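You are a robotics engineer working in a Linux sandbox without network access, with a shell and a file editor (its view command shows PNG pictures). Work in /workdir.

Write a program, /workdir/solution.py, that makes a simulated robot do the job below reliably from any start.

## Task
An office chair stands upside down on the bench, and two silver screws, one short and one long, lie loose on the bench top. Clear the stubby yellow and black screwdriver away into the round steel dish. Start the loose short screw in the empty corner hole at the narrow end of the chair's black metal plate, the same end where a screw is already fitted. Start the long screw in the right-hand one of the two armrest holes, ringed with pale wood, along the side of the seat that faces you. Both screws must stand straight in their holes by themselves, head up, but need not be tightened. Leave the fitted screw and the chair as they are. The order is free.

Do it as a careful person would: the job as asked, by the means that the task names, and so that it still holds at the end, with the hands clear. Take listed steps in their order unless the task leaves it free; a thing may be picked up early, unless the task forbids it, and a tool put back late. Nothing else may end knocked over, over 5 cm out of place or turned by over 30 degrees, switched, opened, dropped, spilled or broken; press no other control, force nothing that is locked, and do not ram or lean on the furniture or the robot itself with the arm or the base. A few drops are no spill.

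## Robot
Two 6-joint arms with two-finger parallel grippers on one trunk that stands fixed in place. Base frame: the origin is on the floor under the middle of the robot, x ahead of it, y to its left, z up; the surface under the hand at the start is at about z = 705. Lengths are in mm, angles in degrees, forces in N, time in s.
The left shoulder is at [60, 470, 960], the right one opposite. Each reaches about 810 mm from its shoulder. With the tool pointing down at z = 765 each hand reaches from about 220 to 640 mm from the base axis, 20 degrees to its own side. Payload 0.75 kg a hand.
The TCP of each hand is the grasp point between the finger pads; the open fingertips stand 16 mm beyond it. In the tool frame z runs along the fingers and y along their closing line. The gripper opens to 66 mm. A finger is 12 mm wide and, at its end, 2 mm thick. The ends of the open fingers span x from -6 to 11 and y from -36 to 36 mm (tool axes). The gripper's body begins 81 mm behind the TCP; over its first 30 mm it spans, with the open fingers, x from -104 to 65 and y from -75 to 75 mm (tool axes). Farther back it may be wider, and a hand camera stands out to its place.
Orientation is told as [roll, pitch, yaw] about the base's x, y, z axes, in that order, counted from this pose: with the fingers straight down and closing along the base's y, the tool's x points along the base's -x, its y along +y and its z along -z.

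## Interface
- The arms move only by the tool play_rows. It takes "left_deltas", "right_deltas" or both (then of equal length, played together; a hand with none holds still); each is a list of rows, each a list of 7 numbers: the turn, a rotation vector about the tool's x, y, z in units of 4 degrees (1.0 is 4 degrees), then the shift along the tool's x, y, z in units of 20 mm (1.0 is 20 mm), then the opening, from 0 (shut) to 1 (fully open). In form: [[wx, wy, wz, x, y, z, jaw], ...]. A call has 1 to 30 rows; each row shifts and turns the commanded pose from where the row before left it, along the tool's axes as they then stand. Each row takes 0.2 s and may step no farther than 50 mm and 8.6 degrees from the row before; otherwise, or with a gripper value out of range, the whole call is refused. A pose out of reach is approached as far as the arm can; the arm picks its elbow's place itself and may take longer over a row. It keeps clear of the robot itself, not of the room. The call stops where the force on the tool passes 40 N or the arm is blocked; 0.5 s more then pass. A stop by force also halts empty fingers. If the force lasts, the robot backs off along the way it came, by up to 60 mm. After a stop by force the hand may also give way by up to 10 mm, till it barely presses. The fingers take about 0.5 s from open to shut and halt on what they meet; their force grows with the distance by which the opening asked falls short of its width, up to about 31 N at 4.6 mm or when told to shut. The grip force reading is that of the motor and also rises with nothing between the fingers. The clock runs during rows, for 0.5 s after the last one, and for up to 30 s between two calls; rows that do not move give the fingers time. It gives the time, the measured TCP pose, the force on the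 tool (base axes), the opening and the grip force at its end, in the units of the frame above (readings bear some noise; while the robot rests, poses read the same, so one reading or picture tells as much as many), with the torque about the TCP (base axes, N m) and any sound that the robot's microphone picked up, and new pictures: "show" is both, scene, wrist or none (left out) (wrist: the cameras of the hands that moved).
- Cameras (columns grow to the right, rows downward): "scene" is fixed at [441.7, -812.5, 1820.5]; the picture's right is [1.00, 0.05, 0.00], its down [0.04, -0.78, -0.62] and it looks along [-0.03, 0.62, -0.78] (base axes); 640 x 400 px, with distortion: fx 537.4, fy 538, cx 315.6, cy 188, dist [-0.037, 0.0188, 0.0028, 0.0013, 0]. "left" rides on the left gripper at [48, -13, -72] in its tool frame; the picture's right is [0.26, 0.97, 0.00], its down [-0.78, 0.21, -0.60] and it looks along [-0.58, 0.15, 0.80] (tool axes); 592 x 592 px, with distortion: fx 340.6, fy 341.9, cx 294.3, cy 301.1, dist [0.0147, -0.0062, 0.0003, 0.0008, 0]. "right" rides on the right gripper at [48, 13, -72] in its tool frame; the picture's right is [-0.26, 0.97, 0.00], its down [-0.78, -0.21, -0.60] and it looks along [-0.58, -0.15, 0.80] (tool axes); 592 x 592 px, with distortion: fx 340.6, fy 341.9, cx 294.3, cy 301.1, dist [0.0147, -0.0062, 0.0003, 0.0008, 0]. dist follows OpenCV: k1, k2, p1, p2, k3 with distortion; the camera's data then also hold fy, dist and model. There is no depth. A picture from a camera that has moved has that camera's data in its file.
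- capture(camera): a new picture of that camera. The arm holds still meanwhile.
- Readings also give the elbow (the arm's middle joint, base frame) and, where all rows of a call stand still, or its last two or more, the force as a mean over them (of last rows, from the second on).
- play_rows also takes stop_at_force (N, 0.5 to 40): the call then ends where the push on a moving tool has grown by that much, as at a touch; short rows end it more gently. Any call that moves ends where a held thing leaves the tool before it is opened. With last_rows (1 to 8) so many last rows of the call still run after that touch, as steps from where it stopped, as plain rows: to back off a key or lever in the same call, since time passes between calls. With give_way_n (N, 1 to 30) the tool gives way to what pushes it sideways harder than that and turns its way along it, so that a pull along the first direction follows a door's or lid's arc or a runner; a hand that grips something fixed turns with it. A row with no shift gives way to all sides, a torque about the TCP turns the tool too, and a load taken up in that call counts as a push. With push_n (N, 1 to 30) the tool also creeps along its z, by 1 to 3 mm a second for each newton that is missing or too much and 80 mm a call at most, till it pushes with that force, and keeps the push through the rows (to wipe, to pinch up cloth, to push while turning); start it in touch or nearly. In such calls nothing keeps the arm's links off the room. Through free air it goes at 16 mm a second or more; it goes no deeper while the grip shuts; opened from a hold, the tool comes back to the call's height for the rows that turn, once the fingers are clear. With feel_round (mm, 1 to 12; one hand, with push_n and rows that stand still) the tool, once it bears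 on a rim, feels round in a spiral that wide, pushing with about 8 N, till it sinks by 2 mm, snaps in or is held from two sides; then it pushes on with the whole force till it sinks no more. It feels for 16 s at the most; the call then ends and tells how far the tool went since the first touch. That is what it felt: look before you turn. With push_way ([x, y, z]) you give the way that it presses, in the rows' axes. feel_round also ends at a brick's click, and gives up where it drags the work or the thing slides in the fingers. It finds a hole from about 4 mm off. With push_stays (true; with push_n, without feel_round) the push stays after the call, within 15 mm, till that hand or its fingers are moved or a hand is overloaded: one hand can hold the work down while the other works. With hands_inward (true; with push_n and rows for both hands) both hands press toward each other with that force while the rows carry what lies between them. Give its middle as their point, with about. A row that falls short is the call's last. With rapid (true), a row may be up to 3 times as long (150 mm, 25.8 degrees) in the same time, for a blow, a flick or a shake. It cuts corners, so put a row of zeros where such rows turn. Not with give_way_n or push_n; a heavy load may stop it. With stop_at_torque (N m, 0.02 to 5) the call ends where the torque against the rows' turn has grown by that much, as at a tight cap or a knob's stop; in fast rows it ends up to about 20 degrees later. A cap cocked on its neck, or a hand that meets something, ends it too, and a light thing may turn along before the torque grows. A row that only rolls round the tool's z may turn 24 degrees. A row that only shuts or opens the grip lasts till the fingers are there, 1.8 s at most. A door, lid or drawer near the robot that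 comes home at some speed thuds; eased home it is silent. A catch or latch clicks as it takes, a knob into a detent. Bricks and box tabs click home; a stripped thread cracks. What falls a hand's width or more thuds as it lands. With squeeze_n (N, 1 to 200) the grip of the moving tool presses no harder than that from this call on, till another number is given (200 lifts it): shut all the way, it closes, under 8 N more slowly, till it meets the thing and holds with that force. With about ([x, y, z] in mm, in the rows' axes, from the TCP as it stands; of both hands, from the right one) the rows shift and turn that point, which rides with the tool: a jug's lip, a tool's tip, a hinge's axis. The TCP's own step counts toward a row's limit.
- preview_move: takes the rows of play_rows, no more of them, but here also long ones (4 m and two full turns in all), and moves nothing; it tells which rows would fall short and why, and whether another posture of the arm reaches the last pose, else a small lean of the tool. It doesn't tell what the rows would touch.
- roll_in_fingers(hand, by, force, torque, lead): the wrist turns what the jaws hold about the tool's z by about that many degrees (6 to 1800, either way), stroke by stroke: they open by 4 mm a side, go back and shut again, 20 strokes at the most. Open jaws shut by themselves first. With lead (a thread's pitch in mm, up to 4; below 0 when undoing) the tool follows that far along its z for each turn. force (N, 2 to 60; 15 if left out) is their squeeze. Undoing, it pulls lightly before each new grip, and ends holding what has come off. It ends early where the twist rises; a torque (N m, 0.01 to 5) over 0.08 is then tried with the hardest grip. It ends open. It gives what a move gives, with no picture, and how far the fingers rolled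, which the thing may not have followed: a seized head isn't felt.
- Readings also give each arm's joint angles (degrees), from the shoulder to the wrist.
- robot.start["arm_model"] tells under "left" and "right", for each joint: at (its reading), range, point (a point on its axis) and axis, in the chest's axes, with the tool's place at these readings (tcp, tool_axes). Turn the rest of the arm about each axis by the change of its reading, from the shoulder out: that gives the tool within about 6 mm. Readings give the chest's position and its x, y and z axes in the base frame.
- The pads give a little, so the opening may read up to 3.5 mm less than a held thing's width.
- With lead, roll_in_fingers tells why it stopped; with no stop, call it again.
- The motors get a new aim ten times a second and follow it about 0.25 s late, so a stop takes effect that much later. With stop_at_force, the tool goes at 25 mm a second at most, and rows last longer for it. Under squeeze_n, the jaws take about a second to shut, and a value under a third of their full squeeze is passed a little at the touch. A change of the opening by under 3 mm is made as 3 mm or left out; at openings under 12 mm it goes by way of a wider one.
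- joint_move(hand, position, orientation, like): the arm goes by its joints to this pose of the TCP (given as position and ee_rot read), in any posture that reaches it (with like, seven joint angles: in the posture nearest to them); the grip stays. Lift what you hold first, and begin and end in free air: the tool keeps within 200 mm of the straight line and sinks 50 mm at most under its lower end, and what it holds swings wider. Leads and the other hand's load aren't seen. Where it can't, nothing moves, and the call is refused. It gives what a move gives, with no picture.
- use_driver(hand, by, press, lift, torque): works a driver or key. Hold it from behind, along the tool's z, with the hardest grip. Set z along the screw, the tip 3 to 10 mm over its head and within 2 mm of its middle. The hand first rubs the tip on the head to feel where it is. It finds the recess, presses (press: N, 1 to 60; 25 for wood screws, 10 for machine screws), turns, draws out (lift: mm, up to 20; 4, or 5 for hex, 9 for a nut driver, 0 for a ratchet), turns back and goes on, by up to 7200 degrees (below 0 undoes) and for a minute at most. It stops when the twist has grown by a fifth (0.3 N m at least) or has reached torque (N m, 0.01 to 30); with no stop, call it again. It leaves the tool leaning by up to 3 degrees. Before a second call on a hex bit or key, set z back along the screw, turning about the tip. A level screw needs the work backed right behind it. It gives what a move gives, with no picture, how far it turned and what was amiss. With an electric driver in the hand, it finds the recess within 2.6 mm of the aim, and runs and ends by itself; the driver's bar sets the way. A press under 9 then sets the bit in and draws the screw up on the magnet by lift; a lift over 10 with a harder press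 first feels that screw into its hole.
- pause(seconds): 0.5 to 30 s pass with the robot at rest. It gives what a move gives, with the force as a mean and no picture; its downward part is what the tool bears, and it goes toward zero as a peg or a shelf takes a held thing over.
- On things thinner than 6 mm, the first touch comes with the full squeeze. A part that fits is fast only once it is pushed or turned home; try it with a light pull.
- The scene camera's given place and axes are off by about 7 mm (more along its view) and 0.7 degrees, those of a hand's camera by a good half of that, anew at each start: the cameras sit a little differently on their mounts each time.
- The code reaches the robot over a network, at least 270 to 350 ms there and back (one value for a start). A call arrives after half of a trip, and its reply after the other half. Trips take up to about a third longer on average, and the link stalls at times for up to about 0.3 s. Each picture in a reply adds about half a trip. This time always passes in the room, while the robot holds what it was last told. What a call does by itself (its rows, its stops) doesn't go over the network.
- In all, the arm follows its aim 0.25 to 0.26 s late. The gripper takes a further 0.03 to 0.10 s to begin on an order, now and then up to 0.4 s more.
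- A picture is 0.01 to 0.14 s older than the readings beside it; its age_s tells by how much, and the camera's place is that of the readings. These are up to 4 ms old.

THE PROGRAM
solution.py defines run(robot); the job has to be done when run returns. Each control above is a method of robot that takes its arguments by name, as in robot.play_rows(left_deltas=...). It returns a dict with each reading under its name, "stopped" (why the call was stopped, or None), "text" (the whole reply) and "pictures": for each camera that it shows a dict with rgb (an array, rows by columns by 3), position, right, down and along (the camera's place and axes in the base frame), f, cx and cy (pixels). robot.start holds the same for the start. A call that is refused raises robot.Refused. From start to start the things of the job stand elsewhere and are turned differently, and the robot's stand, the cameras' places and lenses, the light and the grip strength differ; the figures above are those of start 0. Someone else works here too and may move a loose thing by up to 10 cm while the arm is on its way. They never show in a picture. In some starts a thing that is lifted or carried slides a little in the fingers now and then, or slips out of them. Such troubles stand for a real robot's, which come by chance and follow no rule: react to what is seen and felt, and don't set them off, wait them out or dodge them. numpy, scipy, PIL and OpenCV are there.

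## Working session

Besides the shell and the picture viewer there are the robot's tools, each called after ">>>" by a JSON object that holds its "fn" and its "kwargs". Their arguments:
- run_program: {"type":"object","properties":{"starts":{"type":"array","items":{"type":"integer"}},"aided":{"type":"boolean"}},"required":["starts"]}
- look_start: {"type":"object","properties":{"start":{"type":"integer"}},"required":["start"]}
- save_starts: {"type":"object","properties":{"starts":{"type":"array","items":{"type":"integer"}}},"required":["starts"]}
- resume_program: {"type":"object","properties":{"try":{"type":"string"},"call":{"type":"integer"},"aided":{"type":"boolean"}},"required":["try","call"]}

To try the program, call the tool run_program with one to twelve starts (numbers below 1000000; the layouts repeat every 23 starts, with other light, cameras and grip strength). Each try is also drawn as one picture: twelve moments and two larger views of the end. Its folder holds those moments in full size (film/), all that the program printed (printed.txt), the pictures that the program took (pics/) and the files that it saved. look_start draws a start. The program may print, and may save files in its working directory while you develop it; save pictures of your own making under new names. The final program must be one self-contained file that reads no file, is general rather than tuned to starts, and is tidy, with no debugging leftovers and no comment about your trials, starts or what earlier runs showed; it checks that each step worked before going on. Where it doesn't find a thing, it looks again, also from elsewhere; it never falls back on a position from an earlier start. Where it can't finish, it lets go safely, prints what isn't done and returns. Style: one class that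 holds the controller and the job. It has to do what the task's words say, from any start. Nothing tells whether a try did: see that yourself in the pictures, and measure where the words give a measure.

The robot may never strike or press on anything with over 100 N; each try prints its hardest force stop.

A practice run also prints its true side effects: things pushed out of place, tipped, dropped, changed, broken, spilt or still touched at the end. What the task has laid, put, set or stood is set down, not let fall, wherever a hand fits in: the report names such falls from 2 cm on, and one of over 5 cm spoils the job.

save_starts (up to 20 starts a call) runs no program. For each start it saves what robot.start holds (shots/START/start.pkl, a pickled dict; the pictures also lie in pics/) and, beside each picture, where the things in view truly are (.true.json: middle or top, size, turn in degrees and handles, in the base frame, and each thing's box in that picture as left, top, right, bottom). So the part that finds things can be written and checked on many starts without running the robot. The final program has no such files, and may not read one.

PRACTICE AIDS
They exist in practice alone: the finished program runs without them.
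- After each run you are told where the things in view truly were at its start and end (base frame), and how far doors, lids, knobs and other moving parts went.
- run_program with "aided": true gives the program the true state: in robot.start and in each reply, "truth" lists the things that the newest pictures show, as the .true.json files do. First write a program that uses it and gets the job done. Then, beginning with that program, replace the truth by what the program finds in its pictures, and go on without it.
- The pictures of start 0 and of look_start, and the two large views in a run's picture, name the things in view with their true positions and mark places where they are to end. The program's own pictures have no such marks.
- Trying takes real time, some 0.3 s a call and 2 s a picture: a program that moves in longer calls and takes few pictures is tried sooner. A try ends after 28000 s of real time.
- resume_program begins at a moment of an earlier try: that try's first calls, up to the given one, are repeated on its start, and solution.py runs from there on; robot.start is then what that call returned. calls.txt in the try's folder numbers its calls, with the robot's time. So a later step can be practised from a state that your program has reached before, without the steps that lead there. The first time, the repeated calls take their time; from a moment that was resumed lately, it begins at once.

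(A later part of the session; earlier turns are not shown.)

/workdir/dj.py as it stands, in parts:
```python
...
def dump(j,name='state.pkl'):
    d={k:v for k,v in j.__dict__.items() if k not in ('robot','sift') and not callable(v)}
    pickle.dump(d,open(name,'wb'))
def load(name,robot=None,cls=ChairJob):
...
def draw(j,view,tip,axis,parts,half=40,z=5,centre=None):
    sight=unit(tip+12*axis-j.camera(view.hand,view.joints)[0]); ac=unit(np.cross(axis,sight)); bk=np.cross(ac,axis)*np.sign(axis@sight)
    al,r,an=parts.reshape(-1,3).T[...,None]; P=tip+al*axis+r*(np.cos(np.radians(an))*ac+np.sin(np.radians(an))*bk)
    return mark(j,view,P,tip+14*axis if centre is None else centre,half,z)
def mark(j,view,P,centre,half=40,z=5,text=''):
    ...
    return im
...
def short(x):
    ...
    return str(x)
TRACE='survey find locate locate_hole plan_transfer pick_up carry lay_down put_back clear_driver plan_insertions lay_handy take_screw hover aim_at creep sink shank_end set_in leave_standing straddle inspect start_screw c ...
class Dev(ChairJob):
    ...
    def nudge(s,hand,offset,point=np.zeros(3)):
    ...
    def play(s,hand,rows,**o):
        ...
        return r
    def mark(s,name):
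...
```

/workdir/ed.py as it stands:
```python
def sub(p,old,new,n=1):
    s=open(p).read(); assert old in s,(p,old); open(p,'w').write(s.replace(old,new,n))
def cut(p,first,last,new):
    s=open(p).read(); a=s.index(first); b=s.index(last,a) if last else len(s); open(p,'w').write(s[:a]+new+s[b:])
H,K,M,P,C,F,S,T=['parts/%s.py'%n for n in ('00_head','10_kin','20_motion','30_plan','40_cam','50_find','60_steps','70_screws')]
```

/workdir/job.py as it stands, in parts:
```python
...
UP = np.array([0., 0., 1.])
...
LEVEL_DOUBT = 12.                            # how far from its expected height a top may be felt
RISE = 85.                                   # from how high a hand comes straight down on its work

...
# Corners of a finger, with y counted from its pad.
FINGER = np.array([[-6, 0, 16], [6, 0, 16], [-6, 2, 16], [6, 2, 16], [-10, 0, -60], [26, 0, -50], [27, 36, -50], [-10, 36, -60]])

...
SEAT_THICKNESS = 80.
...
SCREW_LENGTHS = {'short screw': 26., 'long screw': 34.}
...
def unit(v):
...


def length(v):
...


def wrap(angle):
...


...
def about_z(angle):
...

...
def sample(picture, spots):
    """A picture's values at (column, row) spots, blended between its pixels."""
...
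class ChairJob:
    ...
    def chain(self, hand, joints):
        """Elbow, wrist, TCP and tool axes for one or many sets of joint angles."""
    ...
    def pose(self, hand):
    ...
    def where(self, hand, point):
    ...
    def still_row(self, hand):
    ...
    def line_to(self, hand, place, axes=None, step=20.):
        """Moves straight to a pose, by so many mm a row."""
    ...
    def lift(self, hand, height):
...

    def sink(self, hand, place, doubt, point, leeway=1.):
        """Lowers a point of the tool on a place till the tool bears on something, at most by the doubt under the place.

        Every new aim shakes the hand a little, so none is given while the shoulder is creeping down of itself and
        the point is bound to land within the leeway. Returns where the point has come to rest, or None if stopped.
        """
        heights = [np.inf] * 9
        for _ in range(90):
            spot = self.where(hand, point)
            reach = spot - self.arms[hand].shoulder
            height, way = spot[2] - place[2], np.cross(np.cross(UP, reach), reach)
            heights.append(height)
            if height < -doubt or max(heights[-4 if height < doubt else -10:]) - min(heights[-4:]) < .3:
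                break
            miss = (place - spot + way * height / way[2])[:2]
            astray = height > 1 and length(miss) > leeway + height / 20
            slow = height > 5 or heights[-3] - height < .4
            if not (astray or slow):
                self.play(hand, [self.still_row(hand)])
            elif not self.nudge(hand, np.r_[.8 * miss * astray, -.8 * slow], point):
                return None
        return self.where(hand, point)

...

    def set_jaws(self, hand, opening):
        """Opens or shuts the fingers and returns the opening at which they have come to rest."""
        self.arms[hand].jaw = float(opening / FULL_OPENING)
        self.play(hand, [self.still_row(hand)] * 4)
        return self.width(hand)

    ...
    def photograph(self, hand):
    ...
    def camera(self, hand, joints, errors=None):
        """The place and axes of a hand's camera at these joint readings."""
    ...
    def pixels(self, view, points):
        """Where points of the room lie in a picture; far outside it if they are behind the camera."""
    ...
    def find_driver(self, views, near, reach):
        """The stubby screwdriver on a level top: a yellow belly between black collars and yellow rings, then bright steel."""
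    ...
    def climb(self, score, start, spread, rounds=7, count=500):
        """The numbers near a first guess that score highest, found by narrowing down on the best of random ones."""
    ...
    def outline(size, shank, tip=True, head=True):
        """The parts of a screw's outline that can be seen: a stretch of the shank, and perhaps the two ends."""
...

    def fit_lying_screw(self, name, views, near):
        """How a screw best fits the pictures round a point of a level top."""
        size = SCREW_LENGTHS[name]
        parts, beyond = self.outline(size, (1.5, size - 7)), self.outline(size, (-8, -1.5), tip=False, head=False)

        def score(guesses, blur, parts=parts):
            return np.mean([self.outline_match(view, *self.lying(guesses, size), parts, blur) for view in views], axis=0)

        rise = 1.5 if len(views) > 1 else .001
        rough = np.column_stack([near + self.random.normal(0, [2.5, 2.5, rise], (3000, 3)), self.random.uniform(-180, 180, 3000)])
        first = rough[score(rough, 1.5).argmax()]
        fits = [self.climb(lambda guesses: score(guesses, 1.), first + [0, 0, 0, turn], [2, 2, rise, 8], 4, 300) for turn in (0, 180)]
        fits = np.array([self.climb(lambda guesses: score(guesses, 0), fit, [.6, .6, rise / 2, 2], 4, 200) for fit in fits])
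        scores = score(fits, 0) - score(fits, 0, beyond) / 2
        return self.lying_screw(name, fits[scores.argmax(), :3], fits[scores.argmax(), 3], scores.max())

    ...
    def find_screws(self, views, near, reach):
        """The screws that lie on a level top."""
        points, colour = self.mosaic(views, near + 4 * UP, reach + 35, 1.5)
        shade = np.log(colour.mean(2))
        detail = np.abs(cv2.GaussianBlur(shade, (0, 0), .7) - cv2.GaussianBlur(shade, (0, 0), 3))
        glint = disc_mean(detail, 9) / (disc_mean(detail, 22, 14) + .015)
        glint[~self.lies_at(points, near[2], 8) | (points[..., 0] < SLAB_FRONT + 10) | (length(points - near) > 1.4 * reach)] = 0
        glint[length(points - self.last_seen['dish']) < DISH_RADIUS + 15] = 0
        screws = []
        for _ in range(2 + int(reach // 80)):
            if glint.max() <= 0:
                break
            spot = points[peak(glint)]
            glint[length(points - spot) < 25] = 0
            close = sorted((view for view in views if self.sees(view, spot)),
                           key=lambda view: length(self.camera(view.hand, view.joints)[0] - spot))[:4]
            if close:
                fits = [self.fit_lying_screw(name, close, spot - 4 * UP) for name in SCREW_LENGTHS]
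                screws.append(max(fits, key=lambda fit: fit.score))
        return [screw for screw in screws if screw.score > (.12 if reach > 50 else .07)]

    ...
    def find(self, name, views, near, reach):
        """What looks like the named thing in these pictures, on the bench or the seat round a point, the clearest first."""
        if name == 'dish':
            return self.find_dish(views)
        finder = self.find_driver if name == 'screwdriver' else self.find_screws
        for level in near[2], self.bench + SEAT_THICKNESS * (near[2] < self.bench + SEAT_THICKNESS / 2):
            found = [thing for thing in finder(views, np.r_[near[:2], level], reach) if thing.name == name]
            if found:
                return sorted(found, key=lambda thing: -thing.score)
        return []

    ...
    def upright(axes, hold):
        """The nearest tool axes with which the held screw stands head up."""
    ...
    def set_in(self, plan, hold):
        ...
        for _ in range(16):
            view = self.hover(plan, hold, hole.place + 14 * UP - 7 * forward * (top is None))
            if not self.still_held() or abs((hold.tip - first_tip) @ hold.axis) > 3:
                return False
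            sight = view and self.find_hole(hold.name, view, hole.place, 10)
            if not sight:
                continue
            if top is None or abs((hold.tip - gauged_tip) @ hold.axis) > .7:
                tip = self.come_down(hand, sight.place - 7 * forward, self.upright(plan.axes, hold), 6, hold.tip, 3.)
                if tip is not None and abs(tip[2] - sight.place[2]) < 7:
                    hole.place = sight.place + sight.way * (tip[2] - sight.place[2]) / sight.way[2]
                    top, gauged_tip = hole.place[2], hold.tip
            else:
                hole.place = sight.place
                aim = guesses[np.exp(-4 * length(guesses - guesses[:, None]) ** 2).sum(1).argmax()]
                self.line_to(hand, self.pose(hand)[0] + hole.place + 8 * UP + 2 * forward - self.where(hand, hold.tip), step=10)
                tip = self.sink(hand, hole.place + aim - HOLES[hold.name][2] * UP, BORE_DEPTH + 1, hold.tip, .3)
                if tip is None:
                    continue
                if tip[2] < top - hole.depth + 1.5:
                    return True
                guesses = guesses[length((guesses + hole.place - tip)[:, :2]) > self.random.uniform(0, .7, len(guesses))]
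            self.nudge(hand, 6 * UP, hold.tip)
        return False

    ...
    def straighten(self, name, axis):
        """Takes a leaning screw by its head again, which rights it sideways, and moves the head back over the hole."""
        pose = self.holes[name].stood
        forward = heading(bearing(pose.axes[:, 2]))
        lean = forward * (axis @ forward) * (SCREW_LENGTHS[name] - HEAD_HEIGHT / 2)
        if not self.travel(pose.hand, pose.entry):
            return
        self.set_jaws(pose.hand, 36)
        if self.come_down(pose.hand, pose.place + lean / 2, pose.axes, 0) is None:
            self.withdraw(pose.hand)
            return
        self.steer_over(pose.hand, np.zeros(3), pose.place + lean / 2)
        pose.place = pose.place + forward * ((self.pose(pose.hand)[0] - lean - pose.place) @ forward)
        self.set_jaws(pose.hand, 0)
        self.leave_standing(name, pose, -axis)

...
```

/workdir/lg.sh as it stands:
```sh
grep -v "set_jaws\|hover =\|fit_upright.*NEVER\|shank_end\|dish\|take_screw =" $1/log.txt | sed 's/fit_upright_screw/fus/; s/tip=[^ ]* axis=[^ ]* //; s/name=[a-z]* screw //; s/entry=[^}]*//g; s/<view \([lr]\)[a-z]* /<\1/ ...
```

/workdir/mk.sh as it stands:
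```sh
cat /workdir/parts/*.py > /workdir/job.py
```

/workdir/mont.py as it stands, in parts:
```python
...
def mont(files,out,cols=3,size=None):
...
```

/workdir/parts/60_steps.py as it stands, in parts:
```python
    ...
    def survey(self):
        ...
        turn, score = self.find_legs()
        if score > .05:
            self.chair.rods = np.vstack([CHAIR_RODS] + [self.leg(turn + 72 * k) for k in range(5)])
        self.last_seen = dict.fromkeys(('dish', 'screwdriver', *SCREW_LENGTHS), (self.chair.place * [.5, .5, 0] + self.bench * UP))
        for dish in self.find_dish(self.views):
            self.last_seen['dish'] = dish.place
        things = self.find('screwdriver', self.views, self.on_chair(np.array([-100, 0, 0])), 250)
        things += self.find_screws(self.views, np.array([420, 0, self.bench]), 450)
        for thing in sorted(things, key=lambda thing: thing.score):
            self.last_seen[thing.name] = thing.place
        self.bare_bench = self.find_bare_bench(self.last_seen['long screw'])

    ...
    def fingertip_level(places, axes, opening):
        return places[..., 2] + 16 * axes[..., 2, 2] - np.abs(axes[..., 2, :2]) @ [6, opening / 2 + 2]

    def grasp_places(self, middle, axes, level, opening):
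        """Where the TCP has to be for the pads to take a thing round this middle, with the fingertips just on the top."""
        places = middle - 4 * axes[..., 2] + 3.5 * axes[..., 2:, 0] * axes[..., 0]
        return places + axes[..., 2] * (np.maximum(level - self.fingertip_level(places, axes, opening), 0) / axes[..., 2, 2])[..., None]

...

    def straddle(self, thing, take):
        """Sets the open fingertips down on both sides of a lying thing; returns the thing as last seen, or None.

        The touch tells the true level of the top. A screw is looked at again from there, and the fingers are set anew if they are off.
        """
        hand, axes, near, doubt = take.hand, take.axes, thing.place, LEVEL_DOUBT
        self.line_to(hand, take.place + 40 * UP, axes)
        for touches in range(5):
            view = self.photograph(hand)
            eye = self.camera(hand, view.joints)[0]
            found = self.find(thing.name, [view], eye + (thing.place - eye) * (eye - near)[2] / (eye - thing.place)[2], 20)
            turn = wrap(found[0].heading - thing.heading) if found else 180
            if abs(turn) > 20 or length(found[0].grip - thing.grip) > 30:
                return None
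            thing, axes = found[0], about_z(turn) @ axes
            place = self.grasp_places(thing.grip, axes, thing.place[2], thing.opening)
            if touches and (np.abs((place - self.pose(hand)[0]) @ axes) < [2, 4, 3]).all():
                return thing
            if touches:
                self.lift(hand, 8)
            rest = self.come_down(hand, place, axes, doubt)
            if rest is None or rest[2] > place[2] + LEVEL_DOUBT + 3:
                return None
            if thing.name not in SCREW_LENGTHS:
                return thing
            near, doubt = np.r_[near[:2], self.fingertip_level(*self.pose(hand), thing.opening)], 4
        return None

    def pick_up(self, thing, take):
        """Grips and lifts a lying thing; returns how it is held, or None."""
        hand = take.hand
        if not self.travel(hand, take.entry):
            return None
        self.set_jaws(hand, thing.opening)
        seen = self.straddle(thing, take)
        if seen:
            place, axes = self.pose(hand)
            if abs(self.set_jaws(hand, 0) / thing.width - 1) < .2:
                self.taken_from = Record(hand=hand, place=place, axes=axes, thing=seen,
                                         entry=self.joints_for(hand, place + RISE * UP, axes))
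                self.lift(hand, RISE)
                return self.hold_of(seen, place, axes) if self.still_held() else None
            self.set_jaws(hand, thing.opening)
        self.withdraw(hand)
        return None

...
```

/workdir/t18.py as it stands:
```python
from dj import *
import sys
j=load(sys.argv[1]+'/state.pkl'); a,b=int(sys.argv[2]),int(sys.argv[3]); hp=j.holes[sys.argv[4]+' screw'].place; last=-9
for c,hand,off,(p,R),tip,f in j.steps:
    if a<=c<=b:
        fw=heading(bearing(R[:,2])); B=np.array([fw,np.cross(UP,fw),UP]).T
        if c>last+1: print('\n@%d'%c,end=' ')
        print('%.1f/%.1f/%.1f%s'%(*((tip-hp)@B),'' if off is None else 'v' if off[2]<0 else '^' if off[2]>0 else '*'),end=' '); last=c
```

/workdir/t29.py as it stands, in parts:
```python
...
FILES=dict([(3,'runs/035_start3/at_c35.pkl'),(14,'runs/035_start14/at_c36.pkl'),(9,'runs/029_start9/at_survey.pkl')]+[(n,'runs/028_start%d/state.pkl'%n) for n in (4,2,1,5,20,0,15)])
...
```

```bash
cd /workdir; grep -A3 "straddle = {" runs/043_start3/log.txt | grep "set_jaws\|pick_up" | cut -c1-150 | head -30; sh lg.sh runs/043_start3 | tail -32 | cut -c1-150; python3 t18.py runs/043_start3 973 1017 long; cat > t31.py <<'E'
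from dj import *
from mont import mont
j=load('runs/043_start3/state.pkl')
ims=[]
for n in (5,9,11,16,21,26):
    v=j.all[n]; ims.append(mark(j,v,np.array([[330,89,709.]]),np.array([322,90,709.]),110,2,str(n)))
mont(ims,'m.png',3,1)
E
python3 t31.py
```

```text
          set_jaws[0] = 0.00 @1074 2s
          set_jaws[30.00] = 27.90 @1075 2s
          set_jaws[66.00] = 66.00 @1077 1s
          set_jaws[0] = 11.50 @1289 2s
        pick_up = {name=long screw grip=[1.6,-0.,9.6] axis=[0.99,0.,-0.11] tip=[-30.2,-0.,13.2]} @1291 48s
        set_jaws[0] = 11.50 @1376 2s
      pick_up = {name=long screw grip=[-0.1,-0.,11.6] axis=[-0.77,-0.,-0.64] tip=[24.5,0.,32.]} @1378 52s
 plan_insertions = [{hand=right place=[499.8,-67.7,814.9] cost=1.07 }, {hand=left place=[500.6,-61.5,814.9] cost=1.74 }] @1430 0s
 >locate long screw @1432
 find[long screw, [<l51>]] = [{place=[284.,77.4,705.] heading=-115.99 score=0.27 grip=[290.5,90.8,711.6]}] @1434 0s
 locate = {place=[284.,77.4,705.] heading=-115.99 score=0.27 grip=[290.5,90.8,711.6]} @1434 8s
 >pick_up @1434
 find[long screw, [<l52>]] = [{place=[284.1,100.2,705.] heading=300.68 score=0.07 grip=[276.5,113.,711.6]}] @1438 0s
 straddle = None @1438 2s
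 pick_up = None @1440 10s
 insert = None @1440 24s
 plan_insertions = [{hand=right place=[499.8,-67.7,814.9] cost=1.07 }, {hand=left place=[500.6,-61.5,814.9] cost=1.74 }] @1440 0s
 >locate long screw @1442
 find[long screw, [<l54>]] = [{place=[284.3,77.6,705.] heading=-116.79 score=0.29 grip=[291.,90.9,711.6]}] @1444 0s
 locate = {place=[284.3,77.6,705.] heading=-116.79 score=0.29 grip=[291.,90.9,711.6]} @1444 9s
 >pick_up @1444
 find[long screw, [<l55>]] = [{place=[284.9,78.1,705.] heading=-113.39 score=0.17 grip=[290.8,91.7,711.6]}] @1448 0s
 sink[[292.5,95.8,721.6]] = [290.2,96.4,720.3] @1477 20s
 come_down[[292.5,95.8,721.6]] = [290.2,96.4,720.3] @1477 22s
 find[long screw, [<l56>]] = [] @1478 0s
 straddle = None @1478 26s
 pick_up = None @1480 35s
 insert = None @1480 51s
 plan_insertions = [{hand=right place=[499.8,-67.7,814.9] cost=1.07 }, {hand=left place=[500.6,-61.5,814.9] cost=1.74 }] @1480 0s
 >locate long screw @1482
 find[long screw, [<l58>]] = [{place=[284.,77.7,705.] heading=-116.59 score=0.28 grip=[290.6,91.,711.6]}] @1484 0s
 locate = {place=[284.,77.7,705.] heading=-116.59 score=0.28 grip=[290.6,91.,711.6]} @1484 8s
 >pick_up @1484
 find[long screw, [<l59>]] = [] @1488 0s
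 straddle = None @1488 3s
 pick_up = None @1490 10s
 insert = None @1490 26s
ATTEMPT ('long screw',) it would not stand straight in its hole
MARK c1490 call 1490

@976 -203.5/-143.9/-54.8v -217.4/-118.7/-55.4v -210.8/-131.5/-56.8v -235.9/-80.6/-57.7* -248.6/-17.0/-57.8* -229.6/95.7/-57.7* -222.8/111.6/-57.9v 
@986 -245.3/-46.1/-48.9v -246.7/-16.3/-48.9v -244.9/36.6/-49.6v -243.9/47.9/-49.7v -239.6/66.5/-49.9v -239.7/66.5/-50.2v -248.8/14.7/-51.0v -214.5/129.5/-52.4v -209.3/135.1/-53.2v -209.3/135.2/-53.4 -209.3/135.3/-53.6 -207.1/139.5/-54.2v -196.0/154.9/-54.4 -196.0/155.0/-54.6 -195.8/155.1/-55.0v -195.8/155.4/-55.2 -195.9/155.6/-55.4 -161.6/191.3/-55.4v -149.9/202.1/-56.7v -149.9/202.2/-56.9 -139.0/209.9/-56.9 -139.0/210.0/-57.1v -165.1/189.5/-57.3v -77.0/240.8/-59.5v -77.0/240.9/-59.7 -77.0/240.9/-59.8 -78.0/240.8/-59.9v -49.3/248.8/-60.5v -22.5/252.9/-61.5 -23.3/252.8/-61.6 -23.3/252.7/-61.6 7.1/253.7/-61.6v 
```

View /workdir/m.png

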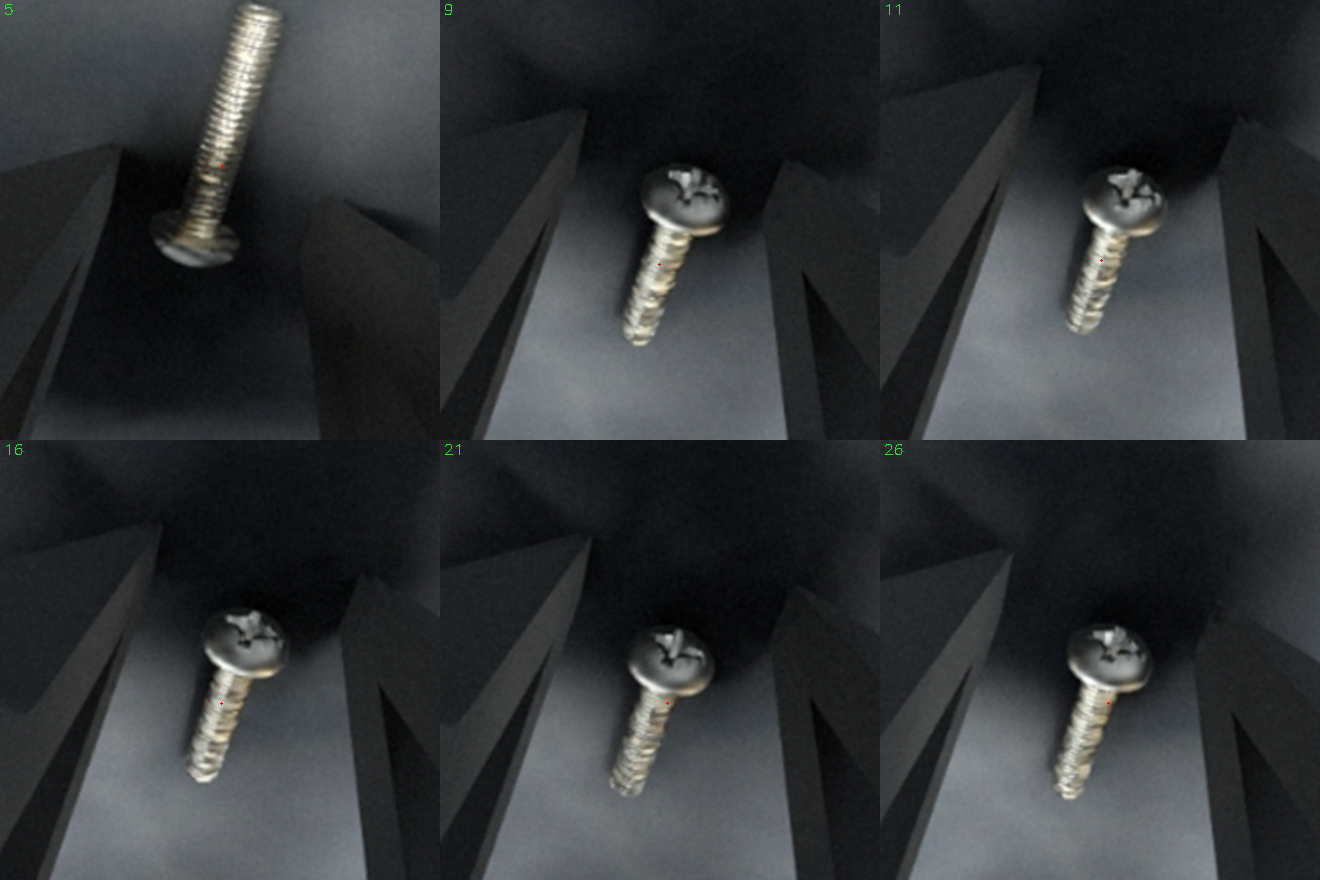

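```bash
cd /workdir; cat > t31.py <<'E'
from dj import *
from mont import mont
j=load('runs/043_start3/state.pkl')
ims=[]
for n in (5,16,36,55,56,59):
    v=j.all[n]; j.arms[v.hand].errors=v.errors; p,R=j.chain(v.hand,v.joints+v.errors[:6])[2:]
    P=np.vstack([(np.linspace(FINGER[a],FINGER[b],8)+[0,v.width/2,0])*[1,s,1] for s in (1,-1) for a,b in ((0,1),(0,4),(1,5))])
    P=np.vstack([P,[[0,0,9.6],[0,0,16]]])
    t=[t for t in v.truth if t['name']=='long screw'][0]
    print(n,v.width,short((np.array(t['centre'])-p)@R),short(v.errors))
    ims.append(mark(j,v,p+P@R.T,p+R@[0,0,9.],110,2,str(n)))
print(j.arms['left'].errors,j.arms['right'].errors)
mont(ims,'m.png',3,1)
E
python3 t31.py
```

```text
5 29.8 [17.9,-0.5,11.1] <arr>
16 29.4 [-21.1,-1.3,11.] <arr>
36 30.1 [-19.2,-1.9,11.4] <arr>
55 29.4 [-12.7,-2.9,52.9] <arr>
56 29.4 [11.7,-4.5,19.5] <arr>
59 29.4 [-11.6,-4.2,52.8] <arr>
[-0.96 -0.01  0.3   1.25  0.93 -2.15  1.38 -2.67  1.05 -0.22  0.35  0.17] [ 0.58  0.35 -0.13 -1.22 -0.08 -0.33 -0.37 -1.22 -3.78  0.07 -0.06 -0.02]
```

View /workdir/m.png

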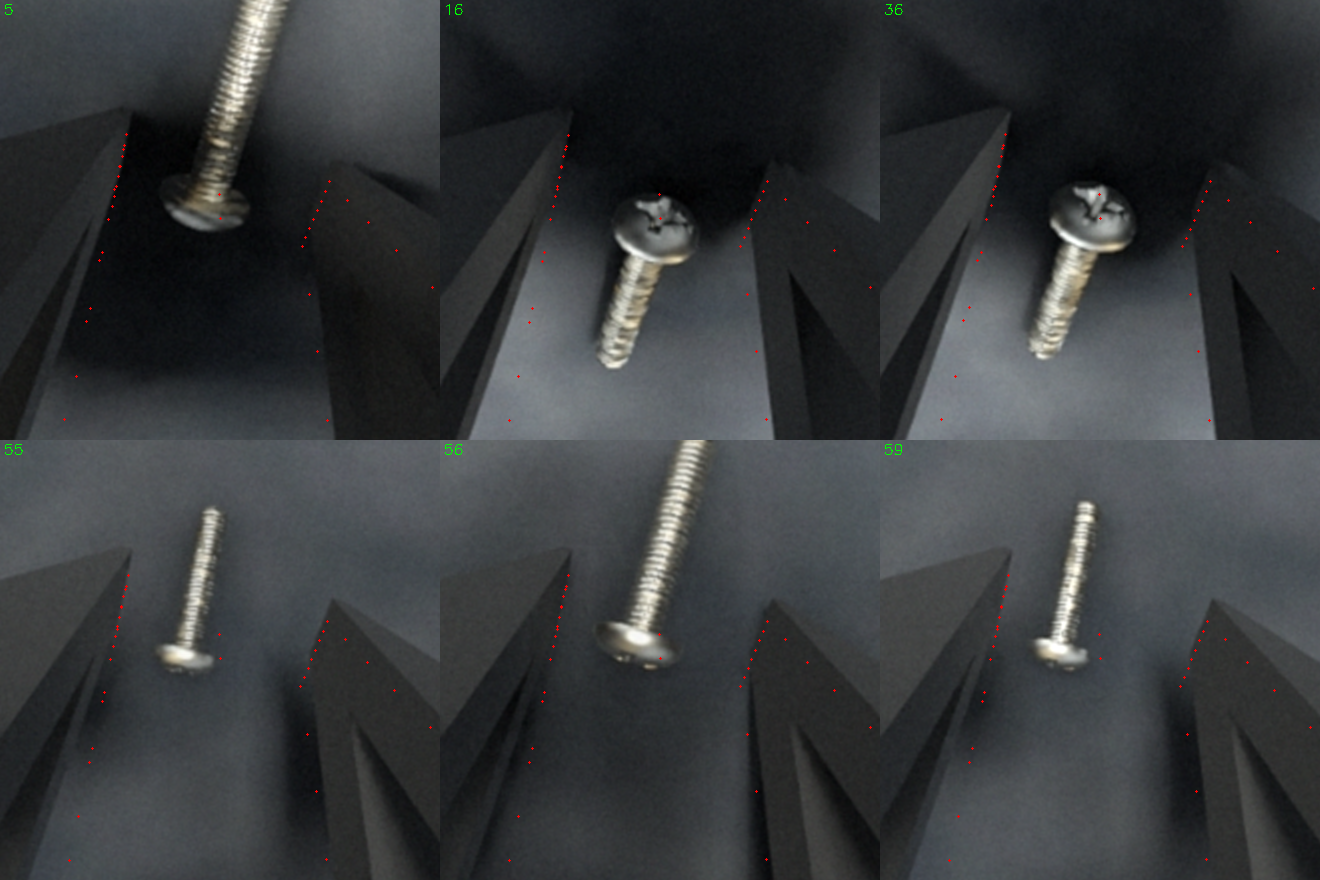

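```bash
cd /workdir; cat > t32.py <<'E'
from t29 import *
from mont import mont
ims=[]
for n in (3,14,9):
    j=load(FILES[n])
    for hand in ('left',):
        vs=[v for v in j.views[:16] if v.hand==hand]; v=vs[0]; print(len(vs),v.width)
        G=np.array([np.log(cv2.GaussianBlur(np.float32(w.rgb).mean(2),(0,0),.7)+25) for w in vs])
        E=np.median(np.hypot(*np.gradient(G,axis=(1,2))),axis=0); Mn=G.mean(0)
        p,R=j.chain(hand,v.joints+j.arms[hand].errors[:6])[2:]
        P=np.vstack([(FINGER+[0,v.width/2,0])*[1,s,1] for s in (1,-1)]); u=j.pixels(v,p+P@R.T)
        for im in (np.clip(E*2500,0,255),np.clip((Mn-3.5)*140,0,255)):
            im=cv2.cvtColor(im.astype(np.uint8),cv2.COLOR_GRAY2BGR)
            for q in u: cv2.circle(im,tuple(np.round(q).astype(int)),1,(0,0,255),-1)
            ims.append(im[190:480])
mont(ims,'m.png',2,1.25)
E
python3 t32.py
```

```text
8 66.0
8 66.1
8 66.0
```

View /workdir/m.png

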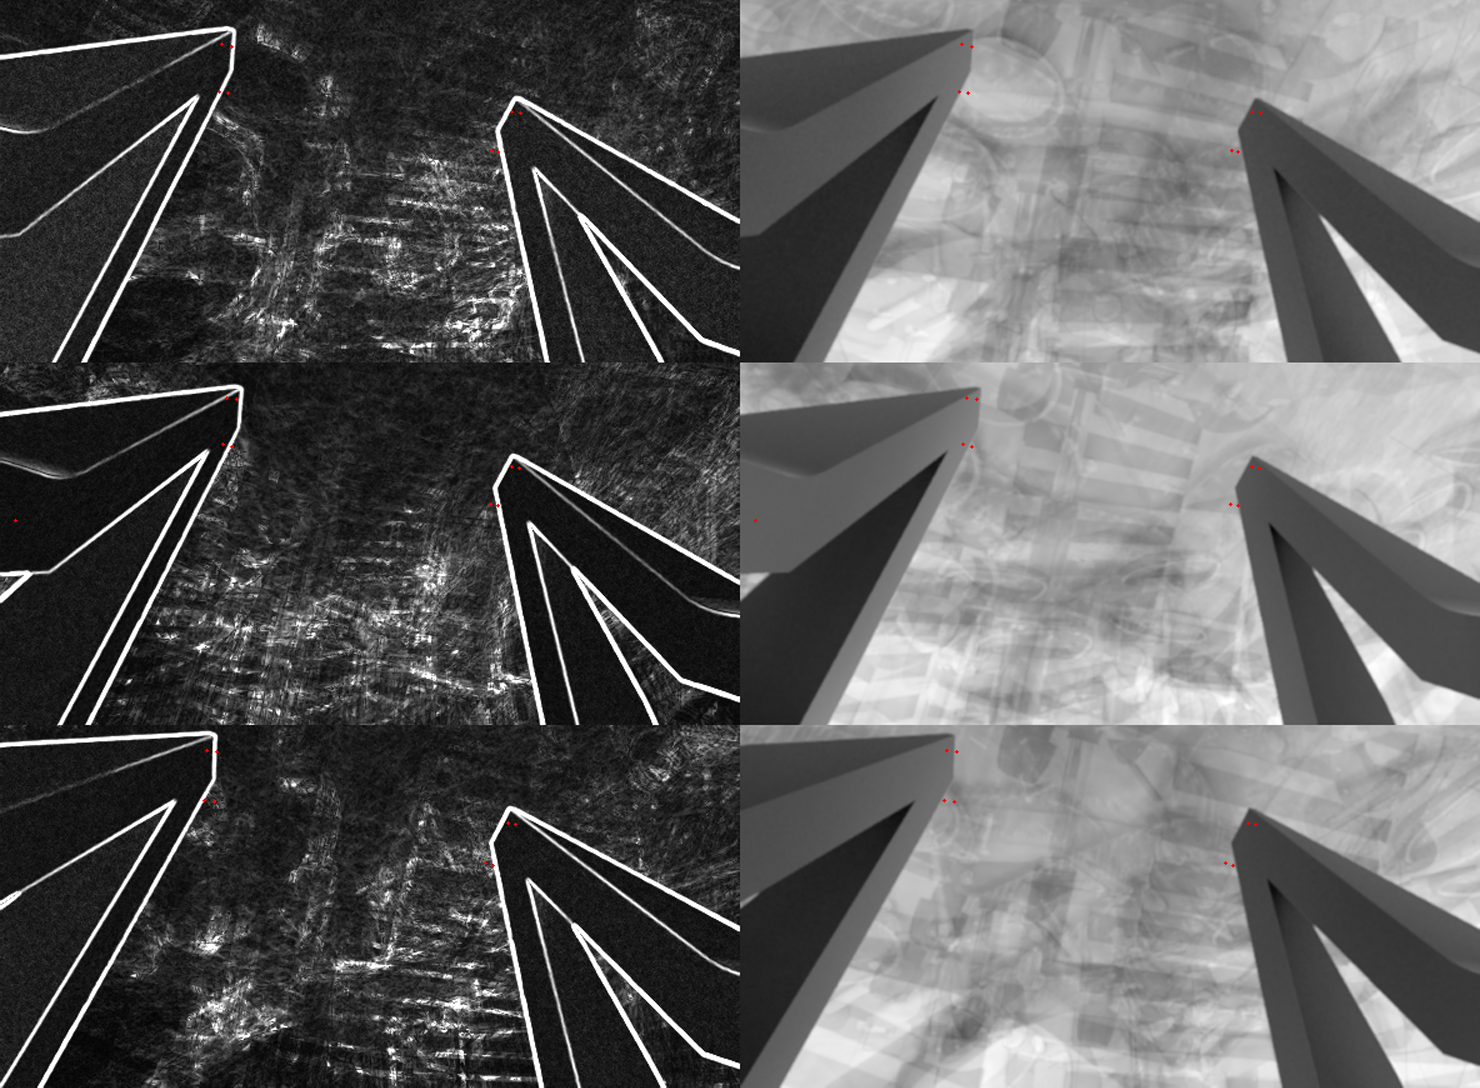

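```bash
cd /workdir; cat > t33.py <<'E'
from t29 import *
res=[]
for n in FILES:
    j=load(FILES[n]); j.random=np.random.default_rng(0)
    for hand in HANDS:
        vs=[v for v in j.views[:16] if v.hand==hand]; v=vs[0]
        G=np.array([np.log(cv2.GaussianBlur(np.float32(w.rgb).mean(2),(0,0),.7)+25) for w in vs])
        E=np.minimum(np.median(np.hypot(*np.gradient(G,axis=(1,2))),axis=0),.5)
        out=[]
        for s in (1,-1):
            p,R=j.chain(hand,v.joints+j.arms[hand].errors[:6])[2:]
            P=(np.array([[14,10,0],[9,0,16],[-2,0,16],[-5,0,0]])+[0,33,0])*[1,s,1]; u0=j.pixels(v,p+P@R.T)
            def sc(g,Eb):
                U=u0+g.reshape(-1,4,2)*[[1,1],[0,0],[1,1],[1,1]]+g[:,None,2:4]
                t=np.linspace(.1,.9,10)[:,None,None,None]
                return sample(Eb,U[:,:3]+(U[:,1:]-U[:,:3])*t).mean((0,2))
            g=j.climb(lambda g:sc(g,cv2.GaussianBlur(E,(0,0),2.5)),np.zeros(8),[4,4,6,6,2,2,4,4],10,1500)
            g=j.climb(lambda g:sc(g,E),g,[1.]*8,8,1000)
            U=u0+g.reshape(4,2)*[[1,1],[0,0],[1,1],[1,1]]+g[2:4]; out.append(U)
        res.append((n,hand,j,v,np.array(out)))
pickle.dump([(n,h,j.arms[h],v.lens,v.distortion,U) for n,h,j,v,U in res],open('fing.pkl','wb'))
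for cal in (0,1):
  print('calibrated' if cal else 'given'); A=[]
  for n,hand,j,v,U in res:
    e=j.arms[hand].errors; 
    if not cal: j.arms[hand].errors=e*0
    p,R=j.chain(hand,v.joints+j.arms[hand].errors[:6])[2:]
    def f(x): 
        P=np.array([[[x[0],s*33+x[3],x[2]],[x[1],s*33+x[3],x[2]]] for s in (1,-1)]); return (j.pixels(v,p+P@R.T)-U[:,1:3]).ravel()
    r=least_squares(f,[9,-2,16,0]); A.append(r.x); j.arms[hand].errors=e
    if cal: print(n,hand,r.x,'rms %.1f'%np.sqrt(np.mean(r.fun**2)))
  print('mean',np.mean(A,0),'sd',np.std(A,0))
E
python3 t33.py
```

```text
given
mean [ 9.35 -1.03 14.92 -0.15] sd [3.25 3.22 4.02 1.99]
calibrated
3 left [ 9.38 -0.92 17.88 -0.08] rms 0.5
3 right [ 8.22 -2.2  17.14 -0.34] rms 0.8
14 left [ 7.84 -2.56 18.8   0.32] rms 0.7
14 right [ 9.44 -1.01 16.06  0.38] rms 0.4
9 left [ 9.53 -0.81 17.16 -0.74] rms 0.4
9 right [ 7.63 -2.52 15.4  -0.56] rms 0.8
4 left [ 9.67 -0.65 17.02 -0.24] rms 1.5
4 right [ 7.83 -2.36 17.04  0.04] rms 0.7
2 left [ 8.97 -1.58 16.43 -0.43] rms 0.7
2 right [ 9.2  -1.28 15.48 -0.36] rms 0.8
1 left [ 8.28 -2.35 15.28 -0.01] rms 0.3
1 right [ 9.23 -1.13 16.99 -0.18] rms 0.7
5 left [ 8.22 -2.21 14.78  0.3 ] rms 0.3
5 right [ 9.02 -1.38 15.77  0.09] rms 0.6
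20 left [ 8.8  -1.41 15.93 -0.11] rms 0.4
20 right [ 9.02 -1.38 15.12  0.52] rms 0.3
0 left [ 8.56 -1.97 15.84  0.08] rms 0.8
0 right [ 8.9  -1.2  16.14 -0.  ] rms 0.7
15 left [ 9.29 -1.04 17.3  -0.47] rms 1.0
15 right [ 8.63 -1.73 16.78 -0.  ] rms 0.7
mean [ 8.78 -1.58 16.42 -0.09] sd [0.59 0.59 0.99 0.32]
```

```bash
cd /workdir; cat > e1.py <<'E'
from ed import *
sub(H,"FINGER = np.array([[-6, 0, 16], [6, 0, 16], [-6, 2, 16], [6, 2, 16], [-10, 0, -60], [26, 0, -50], [27, 36, -50], [-10, 36, -60]])",
"FINGER = np.array([[-2, 0, 16], [9, 0, 16], [-2, 2, 16], [9, 2, 16], [-10, 0, -60], [29, 0, -50], [30, 36, -50], [-10, 36, -60]])\nFINGER_END = FINGER[:2].mean(0)")
sub(S,"return places[..., 2] + 16 * axes[..., 2, 2] - np.abs(axes[..., 2, :2]) @ [6, opening / 2 + 2]","return places[..., 2] + axes[..., 2, :] @ FINGER_END - np.abs(axes[..., 2, :2]) @ [6, opening / 2 + 2]")
sub(S,"places = middle - 4 * axes[..., 2] + 3.5 * axes[..., 2:, 0] * axes[..., 0]","places = middle - 4 * axes[..., 2] + (2 * axes[..., 2:, 0] - FINGER_END[0]) * axes[..., 0]")
cut(M,"    def sink(","    def set_jaws",'''    def sink(self, hand, place, doubt, point, leeway, step):
        """Lowers a point of the tool on a place till the tool bears on something, at most by the doubt under the place.

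        Every new aim shakes the hand a little, so none is given while the shoulder is creeping down of itself and
        the point is bound to land within the leeway. Returns where the point has come to rest, or None if stopped.
        """
        heights, lowest, pressed = [np.inf] * 2, np.inf, 0.
        for _ in range(90):
            spot = self.where(hand, point)
            reach = spot - self.arms[hand].shoulder
            height, way = spot[2] - place[2], np.cross(np.cross(UP, reach), reach)
            heights.append(height)
            if height < lowest - .3:
                lowest, pressed = height, 0.
            if height < -doubt or pressed > (3 if height < doubt else 8):
                break
            miss = (place - spot + way * height / way[2])[:2]
            astray = height > 1 and length(miss) > leeway + height / 20 and pressed < 1.5
            down = step * (height > 5 or heights[-3] - height < step / 2)
            pressed += down
            if not (astray or down):
                self.play(hand, [self.still_row(hand)])
            elif not self.nudge(hand, np.r_[.8 * miss * astray, -down], point):
                return None
        return self.where(hand, point)

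    def come_down(self, hand, place, axes, doubt, point=np.zeros(3), leeway=1., step=1.5):
        """Goes to just above a place, and sinks from there."""
        arrived = self.line_to(hand, place + (doubt + 5) * UP - axes @ point, axes, step=10)
        return self.sink(hand, place, doubt, point, leeway, step) if arrived else None

''')
sub(T,"self.upright(plan.axes, hold), 6, hold.tip, 3.)","self.upright(plan.axes, hold), 6, hold.tip, 3., FINE_STEP)")
sub(T,"BORE_DEPTH + 1, hold.tip, .3)","BORE_DEPTH + 1, hold.tip, .3, FINE_STEP)")
sub(T,"pose.place + lean / 2, pose.axes, 0)","pose.place + lean / 2, pose.axes, 0, step=FINE_STEP)")
sub(H,"RISE = 85. ","FINE_STEP = .8                               # by which a held screw is lowered\nRISE = 85. ")
sub(F,'''    def fit_lying_screw(self, name, views, near):
        """How a screw best fits the pictures round a point of a level top."""''','''    def fit_lying_screw(self, name, views, near, spread=2.5, directions=(-180, 180)):
        """How a screw best fits the pictures round a point of a level top, with its heading within a range."""''')
sub(F,"self.random.normal(0, [2.5, 2.5, rise], (3000, 3)), self.random.uniform(-180, 180, 3000)])","self.random.normal(0, [spread, spread, rise], (3000, 3)), self.random.uniform(*directions, 3000)])")
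cut(S,"    def straddle(","    def pick_up(",'''    def see_again(self, hand, thing, level):
        """A lying thing as a picture from just above it shows it on a top at this level; None if it lies otherwise now."""
        view = self.photograph(hand)
        eye = self.camera(hand, view.joints)[0]
        near = eye + (thing.place - eye) * (eye[2] - level) / (eye[2] - thing.place[2])
        if thing.name in SCREW_LENGTHS:
            found = [self.fit_lying_screw(thing.name, [view], near, 6., thing.heading + np.array([-15, 15]))]
        else:
            found = self.find_driver([view], near, 20)
        return next((new for new in found if new.score > .08 and abs(wrap(new.heading - thing.heading)) < 20
                     and length(new.place - near) < 25), None)

    def straddle(self, thing, take):
        """Sets the open fingertips down on both sides of a lying thing; returns the thing as last seen, or None.

        The touch tells the true level of the top. A screw is looked at again from there, and the fingers are set anew if they are off.
        """
        hand, direction = take.hand, thing.heading
        self.line_to(hand, take.place + 40 * UP, take.axes)
        level = thing.place[2]
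        for touches in range(5):
            thing = self.see_again(hand, thing, level)
            if thing is None:
                return None
            axes = about_z(thing.heading - direction) @ take.axes
            place = self.grasp_places(thing.grip, axes, level, thing.opening)
            if touches and (np.abs((place - self.pose(hand)[0]) @ axes) < [2, 5, 3]).all():
                return thing
            if touches:
                self.lift(hand, 8)
            rest = self.come_down(hand, place, axes, 4 if touches else LEVEL_DOUBT)
            if rest is None or rest[2] > place[2] + LEVEL_DOUBT + 3:
                return None
            if thing.name not in SCREW_LENGTHS:
                return thing
            level = self.fingertip_level(*self.pose(hand), thing.opening)
        return None

''')
sub(S,"        for thing in sorted(things, key=lambda thing: thing.score):\n            self.last_seen[thing.name] = thing.place\n","        for thing in sorted(things, key=lambda thing: thing.score):\n            self.last_seen[thing.name] = thing.place\n")
sub(F,"for level in near[2], self.bench + SEAT_THICKNESS * (near[2] < self.bench + SEAT_THICKNESS / 2):","for level in sorted((self.bench, self.bench + SEAT_THICKNESS), key=lambda level: abs(level - near[2])):")
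sub(F,"if screw.score > (.12 if reach > 50 else .07)]","if screw.score > .12]")
sub('dj.py',"leave_standing straddle","leave_standing straddle see_again")
E
python3 e1.py && sh mk.sh && cat > t31.py <<'E'
from dj import *
j=load('runs/043_start3/state.pkl')
for n,near,h in [(k,(330,89,705),-21) for k in (4,5,8,9,10,11,14,15,16)]+[(k,(332,85,705),-29) for k in (19,20,21,24,25,26,31,36)]+[(k,(284,77.5,705),-116) for k in (52,55,56,59)]+[(52,(324,57.5,705),-116),(9,(310,70,705),-21)]:
    v=j.all[n]; j.arms[v.hand].errors=v.errors
    print(n,*[short(np.r_[f.place[:2],f.heading,f.score*100]) for f in [j.fit_lying_screw('long screw',[v],near+np.r_[j.random.normal(0,4,2),0],6.,h+np.array([-15,15])) for _ in range(3)]])
E
python3 t31.py; sh lg.sh runs/043_start3 200| awk '/pick_up = .*tip=.24.5|@137[6-9]/{f=1} f{print} /@1430/{exit}' | cut -c1-190 | head -50
```

```text
4 [333.1,88.8,-21.4,29.] [333.1,88.8,-21.4,29.] [333.1,88.8,-21.4,29.]
5 [333.4,88.8,-22.3,23.1] [333.4,88.8,-22.4,23.1] [333.4,88.8,-22.4,23.1]
8 [330.8,88.9,-21.7,21.1] [330.8,88.9,-21.7,21.1] [330.8,88.9,-21.7,21.1]
9 [329.6,89.3,-20.6,26.6] [329.6,89.3,-20.6,26.6] [329.6,89.3,-20.6,26.7]
10 [329.7,89.,-20.3,26.6] [329.7,89.,-20.3,26.6] [329.7,89.,-20.3,26.6]
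11 [329.5,89.2,-19.5,17.5] [329.4,89.2,-19.4,17.5] [329.4,89.2,-19.4,17.5]
14 [330.8,88.9,-21.5,21.6] [330.8,88.9,-21.5,21.6] [330.8,88.9,-21.5,21.6]
15 [329.6,89.3,-21.5,23.4] [329.6,89.3,-21.5,23.4] [329.7,89.2,-20.3,23.4]
16 [329.7,89.3,-20.6,25.5] [329.7,89.3,-20.6,25.5] [329.7,89.3,-20.5,25.5]
19 [333.3,84.5,-29.8,22.9] [333.3,84.5,-29.8,22.9] [333.3,84.5,-29.8,22.9]
20 [332.,85.3,-29.4,29.] [332.,85.3,-29.4,29.] [332.,85.3,-29.4,28.9]
21 [332.6,85.,-29.8,17.4] [333.5,84.6,-30.,18.] [333.3,84.7,-30.1,17.4]
24 [332.7,85.1,-29.6,23.7] [332.7,85.1,-29.5,23.7] [332.7,85.1,-29.6,23.7]
25 [332.5,85.,-30.1,20.6] [331.2,85.9,-30.1,22.6] [331.,86.1,-30.8,22.7]
26 [331.8,85.4,-29.2,24.3] [331.8,85.3,-28.5,23.6] [331.8,85.4,-29.2,24.2]
31 [332.2,85.4,-28.6,21.4] [332.1,85.5,-28.6,21.4] [332.2,85.5,-28.5,21.5]
36 [332.1,85.2,-29.6,25.4] [332.1,85.2,-29.6,25.4] [332.1,85.2,-29.6,25.3]
52 [284.4,78.1,-114.,17.8] [284.4,78.,-114.,17.8] [284.4,78.,-114.,17.8]
55 [284.9,78.,-113.5,17.2] [284.9,78.,-113.5,17.2] [284.9,78.1,-113.4,17.2]
56 [285.3,77.7,-114.8,13.6] [285.3,77.7,-114.7,13.6] [285.3,77.7,-114.8,13.6]
59 [284.9,78.1,-114.2,19.1] [284.9,78.1,-114.1,19.1] [284.9,78.1,-114.2,19.]
52 [334.8,53.1,74.7,2.5] [334.8,53.1,74.7,2.5] [313.9,81.3,45.5,3.3]
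9 [321.4,70.5,-18.2,4.8] [321.4,70.5,-18.2,4.8] [321.4,70.5,-18.2,4.9]
 pick_up = {grip=[-0.1,-0.,11.6] axis=[-0.77,-0.,-0.64] tip=[24.5,0.,32.]} @1378 52s
 carry = True @1380 7s
 >set_in @1380
 fus[<l42>] = {aside=-0.58 raised=-0.71 lean=-4.31 score=0.16} @1382 0s
 HOLD [25.3,0.7,32.6] [-0.77,-0.07,-0.63] true tilt 0 c [9.3,-4.1,20.9]
 fus[<l43>] = {aside=-0.13 raised=-4.72 lean=4.67 score=0.18} @1384 0s
 HOLD [29.6,-0.4,36.3] [-0.77,0.01,-0.64] true tilt 5 c [9.7,-4.3,20.3]
 set_in = False @1385 8s
 sink[[293.4,100.7,719.6]] = [293.1,100.1,723.3] @1407 23s
 come_down[[293.4,100.7,719.6]] = [293.1,100.1,723.3] @1407 26s
 lay_down = None @1410 31s
 put_back = None @1410 36s
 insert = None @1410 225s
 plan_insertions = [{hand=right place=[499.8,-67.7,814.9] cost=1.07 }, {hand=left place=[500.6,-61.5,814.9] cost=1.74 }] @1410 0s
 >locate long screw @1412
 find[long screw, [<l45>]] = [{place=[284.6,79.1,705.] heading=-116.50 score=0.43 grip=[291.2,92.5,711.6]}] @1414 0s
 locate = {place=[284.6,79.1,705.] heading=-116.50 score=0.43 grip=[291.2,92.5,711.6]} @1414 8s
 >pick_up @1414
 find[long screw, [<l46>]] = [] @1418 0s
 straddle = None @1418 3s
 pick_up = None @1420 11s
 insert = None @1420 26s
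 plan_insertions = [{hand=right place=[499.8,-67.7,814.9] cost=1.07 }, {hand=left place=[500.6,-61.5,814.9] cost=1.74 }] @1420 0s
 >locate long screw @1422
 find[long screw, [<l48>]] = [{place=[283.9,77.4,705.] heading=-116.79 score=0.24 grip=[290.7,90.7,711.6]}] @1424 0s
 locate = {place=[283.9,77.4,705.] heading=-116.79 score=0.24 grip=[290.7,90.7,711.6]} @1424 9s
 >pick_up @1424
 find[long screw, [<l49>]] = [{place=[284.9,100.7,705.] heading=-61.62 score=0.07 grip=[277.8,113.8,711.6]}] @1428 0s
 straddle = None @1428 2s
 pick_up = None @1430 10s
```

```bash
cd /workdir; cat > t31.py <<'E'
from dj import *
from mont import mont
j=load('runs/043_start3/state.pkl'); ims=[]
for n,tip,ax in ((42,[25.3,0.7,32.6],[-0.77,-0.07,-0.63]),(43,[29.6,-0.4,36.3],[-0.77,0.01,-0.64]),(43,[25.3,0.7,32.6],[-0.77,0.0,-0.63])):
    v=j.all[n]; j.arms[v.hand].errors=v.errors; p,R=j.chain(v.hand,v.joints+v.errors[:6])[2:]
    ims.append(draw(j,v,p+R@tip,R@unit(ax),j.outline(34,(1.5,27)),half=95,z=2.6,centre=p+R@[14,0,24]))
mont(ims,'m.png',3,1)
E
python3 t31.py
```

```text
(no output)
```

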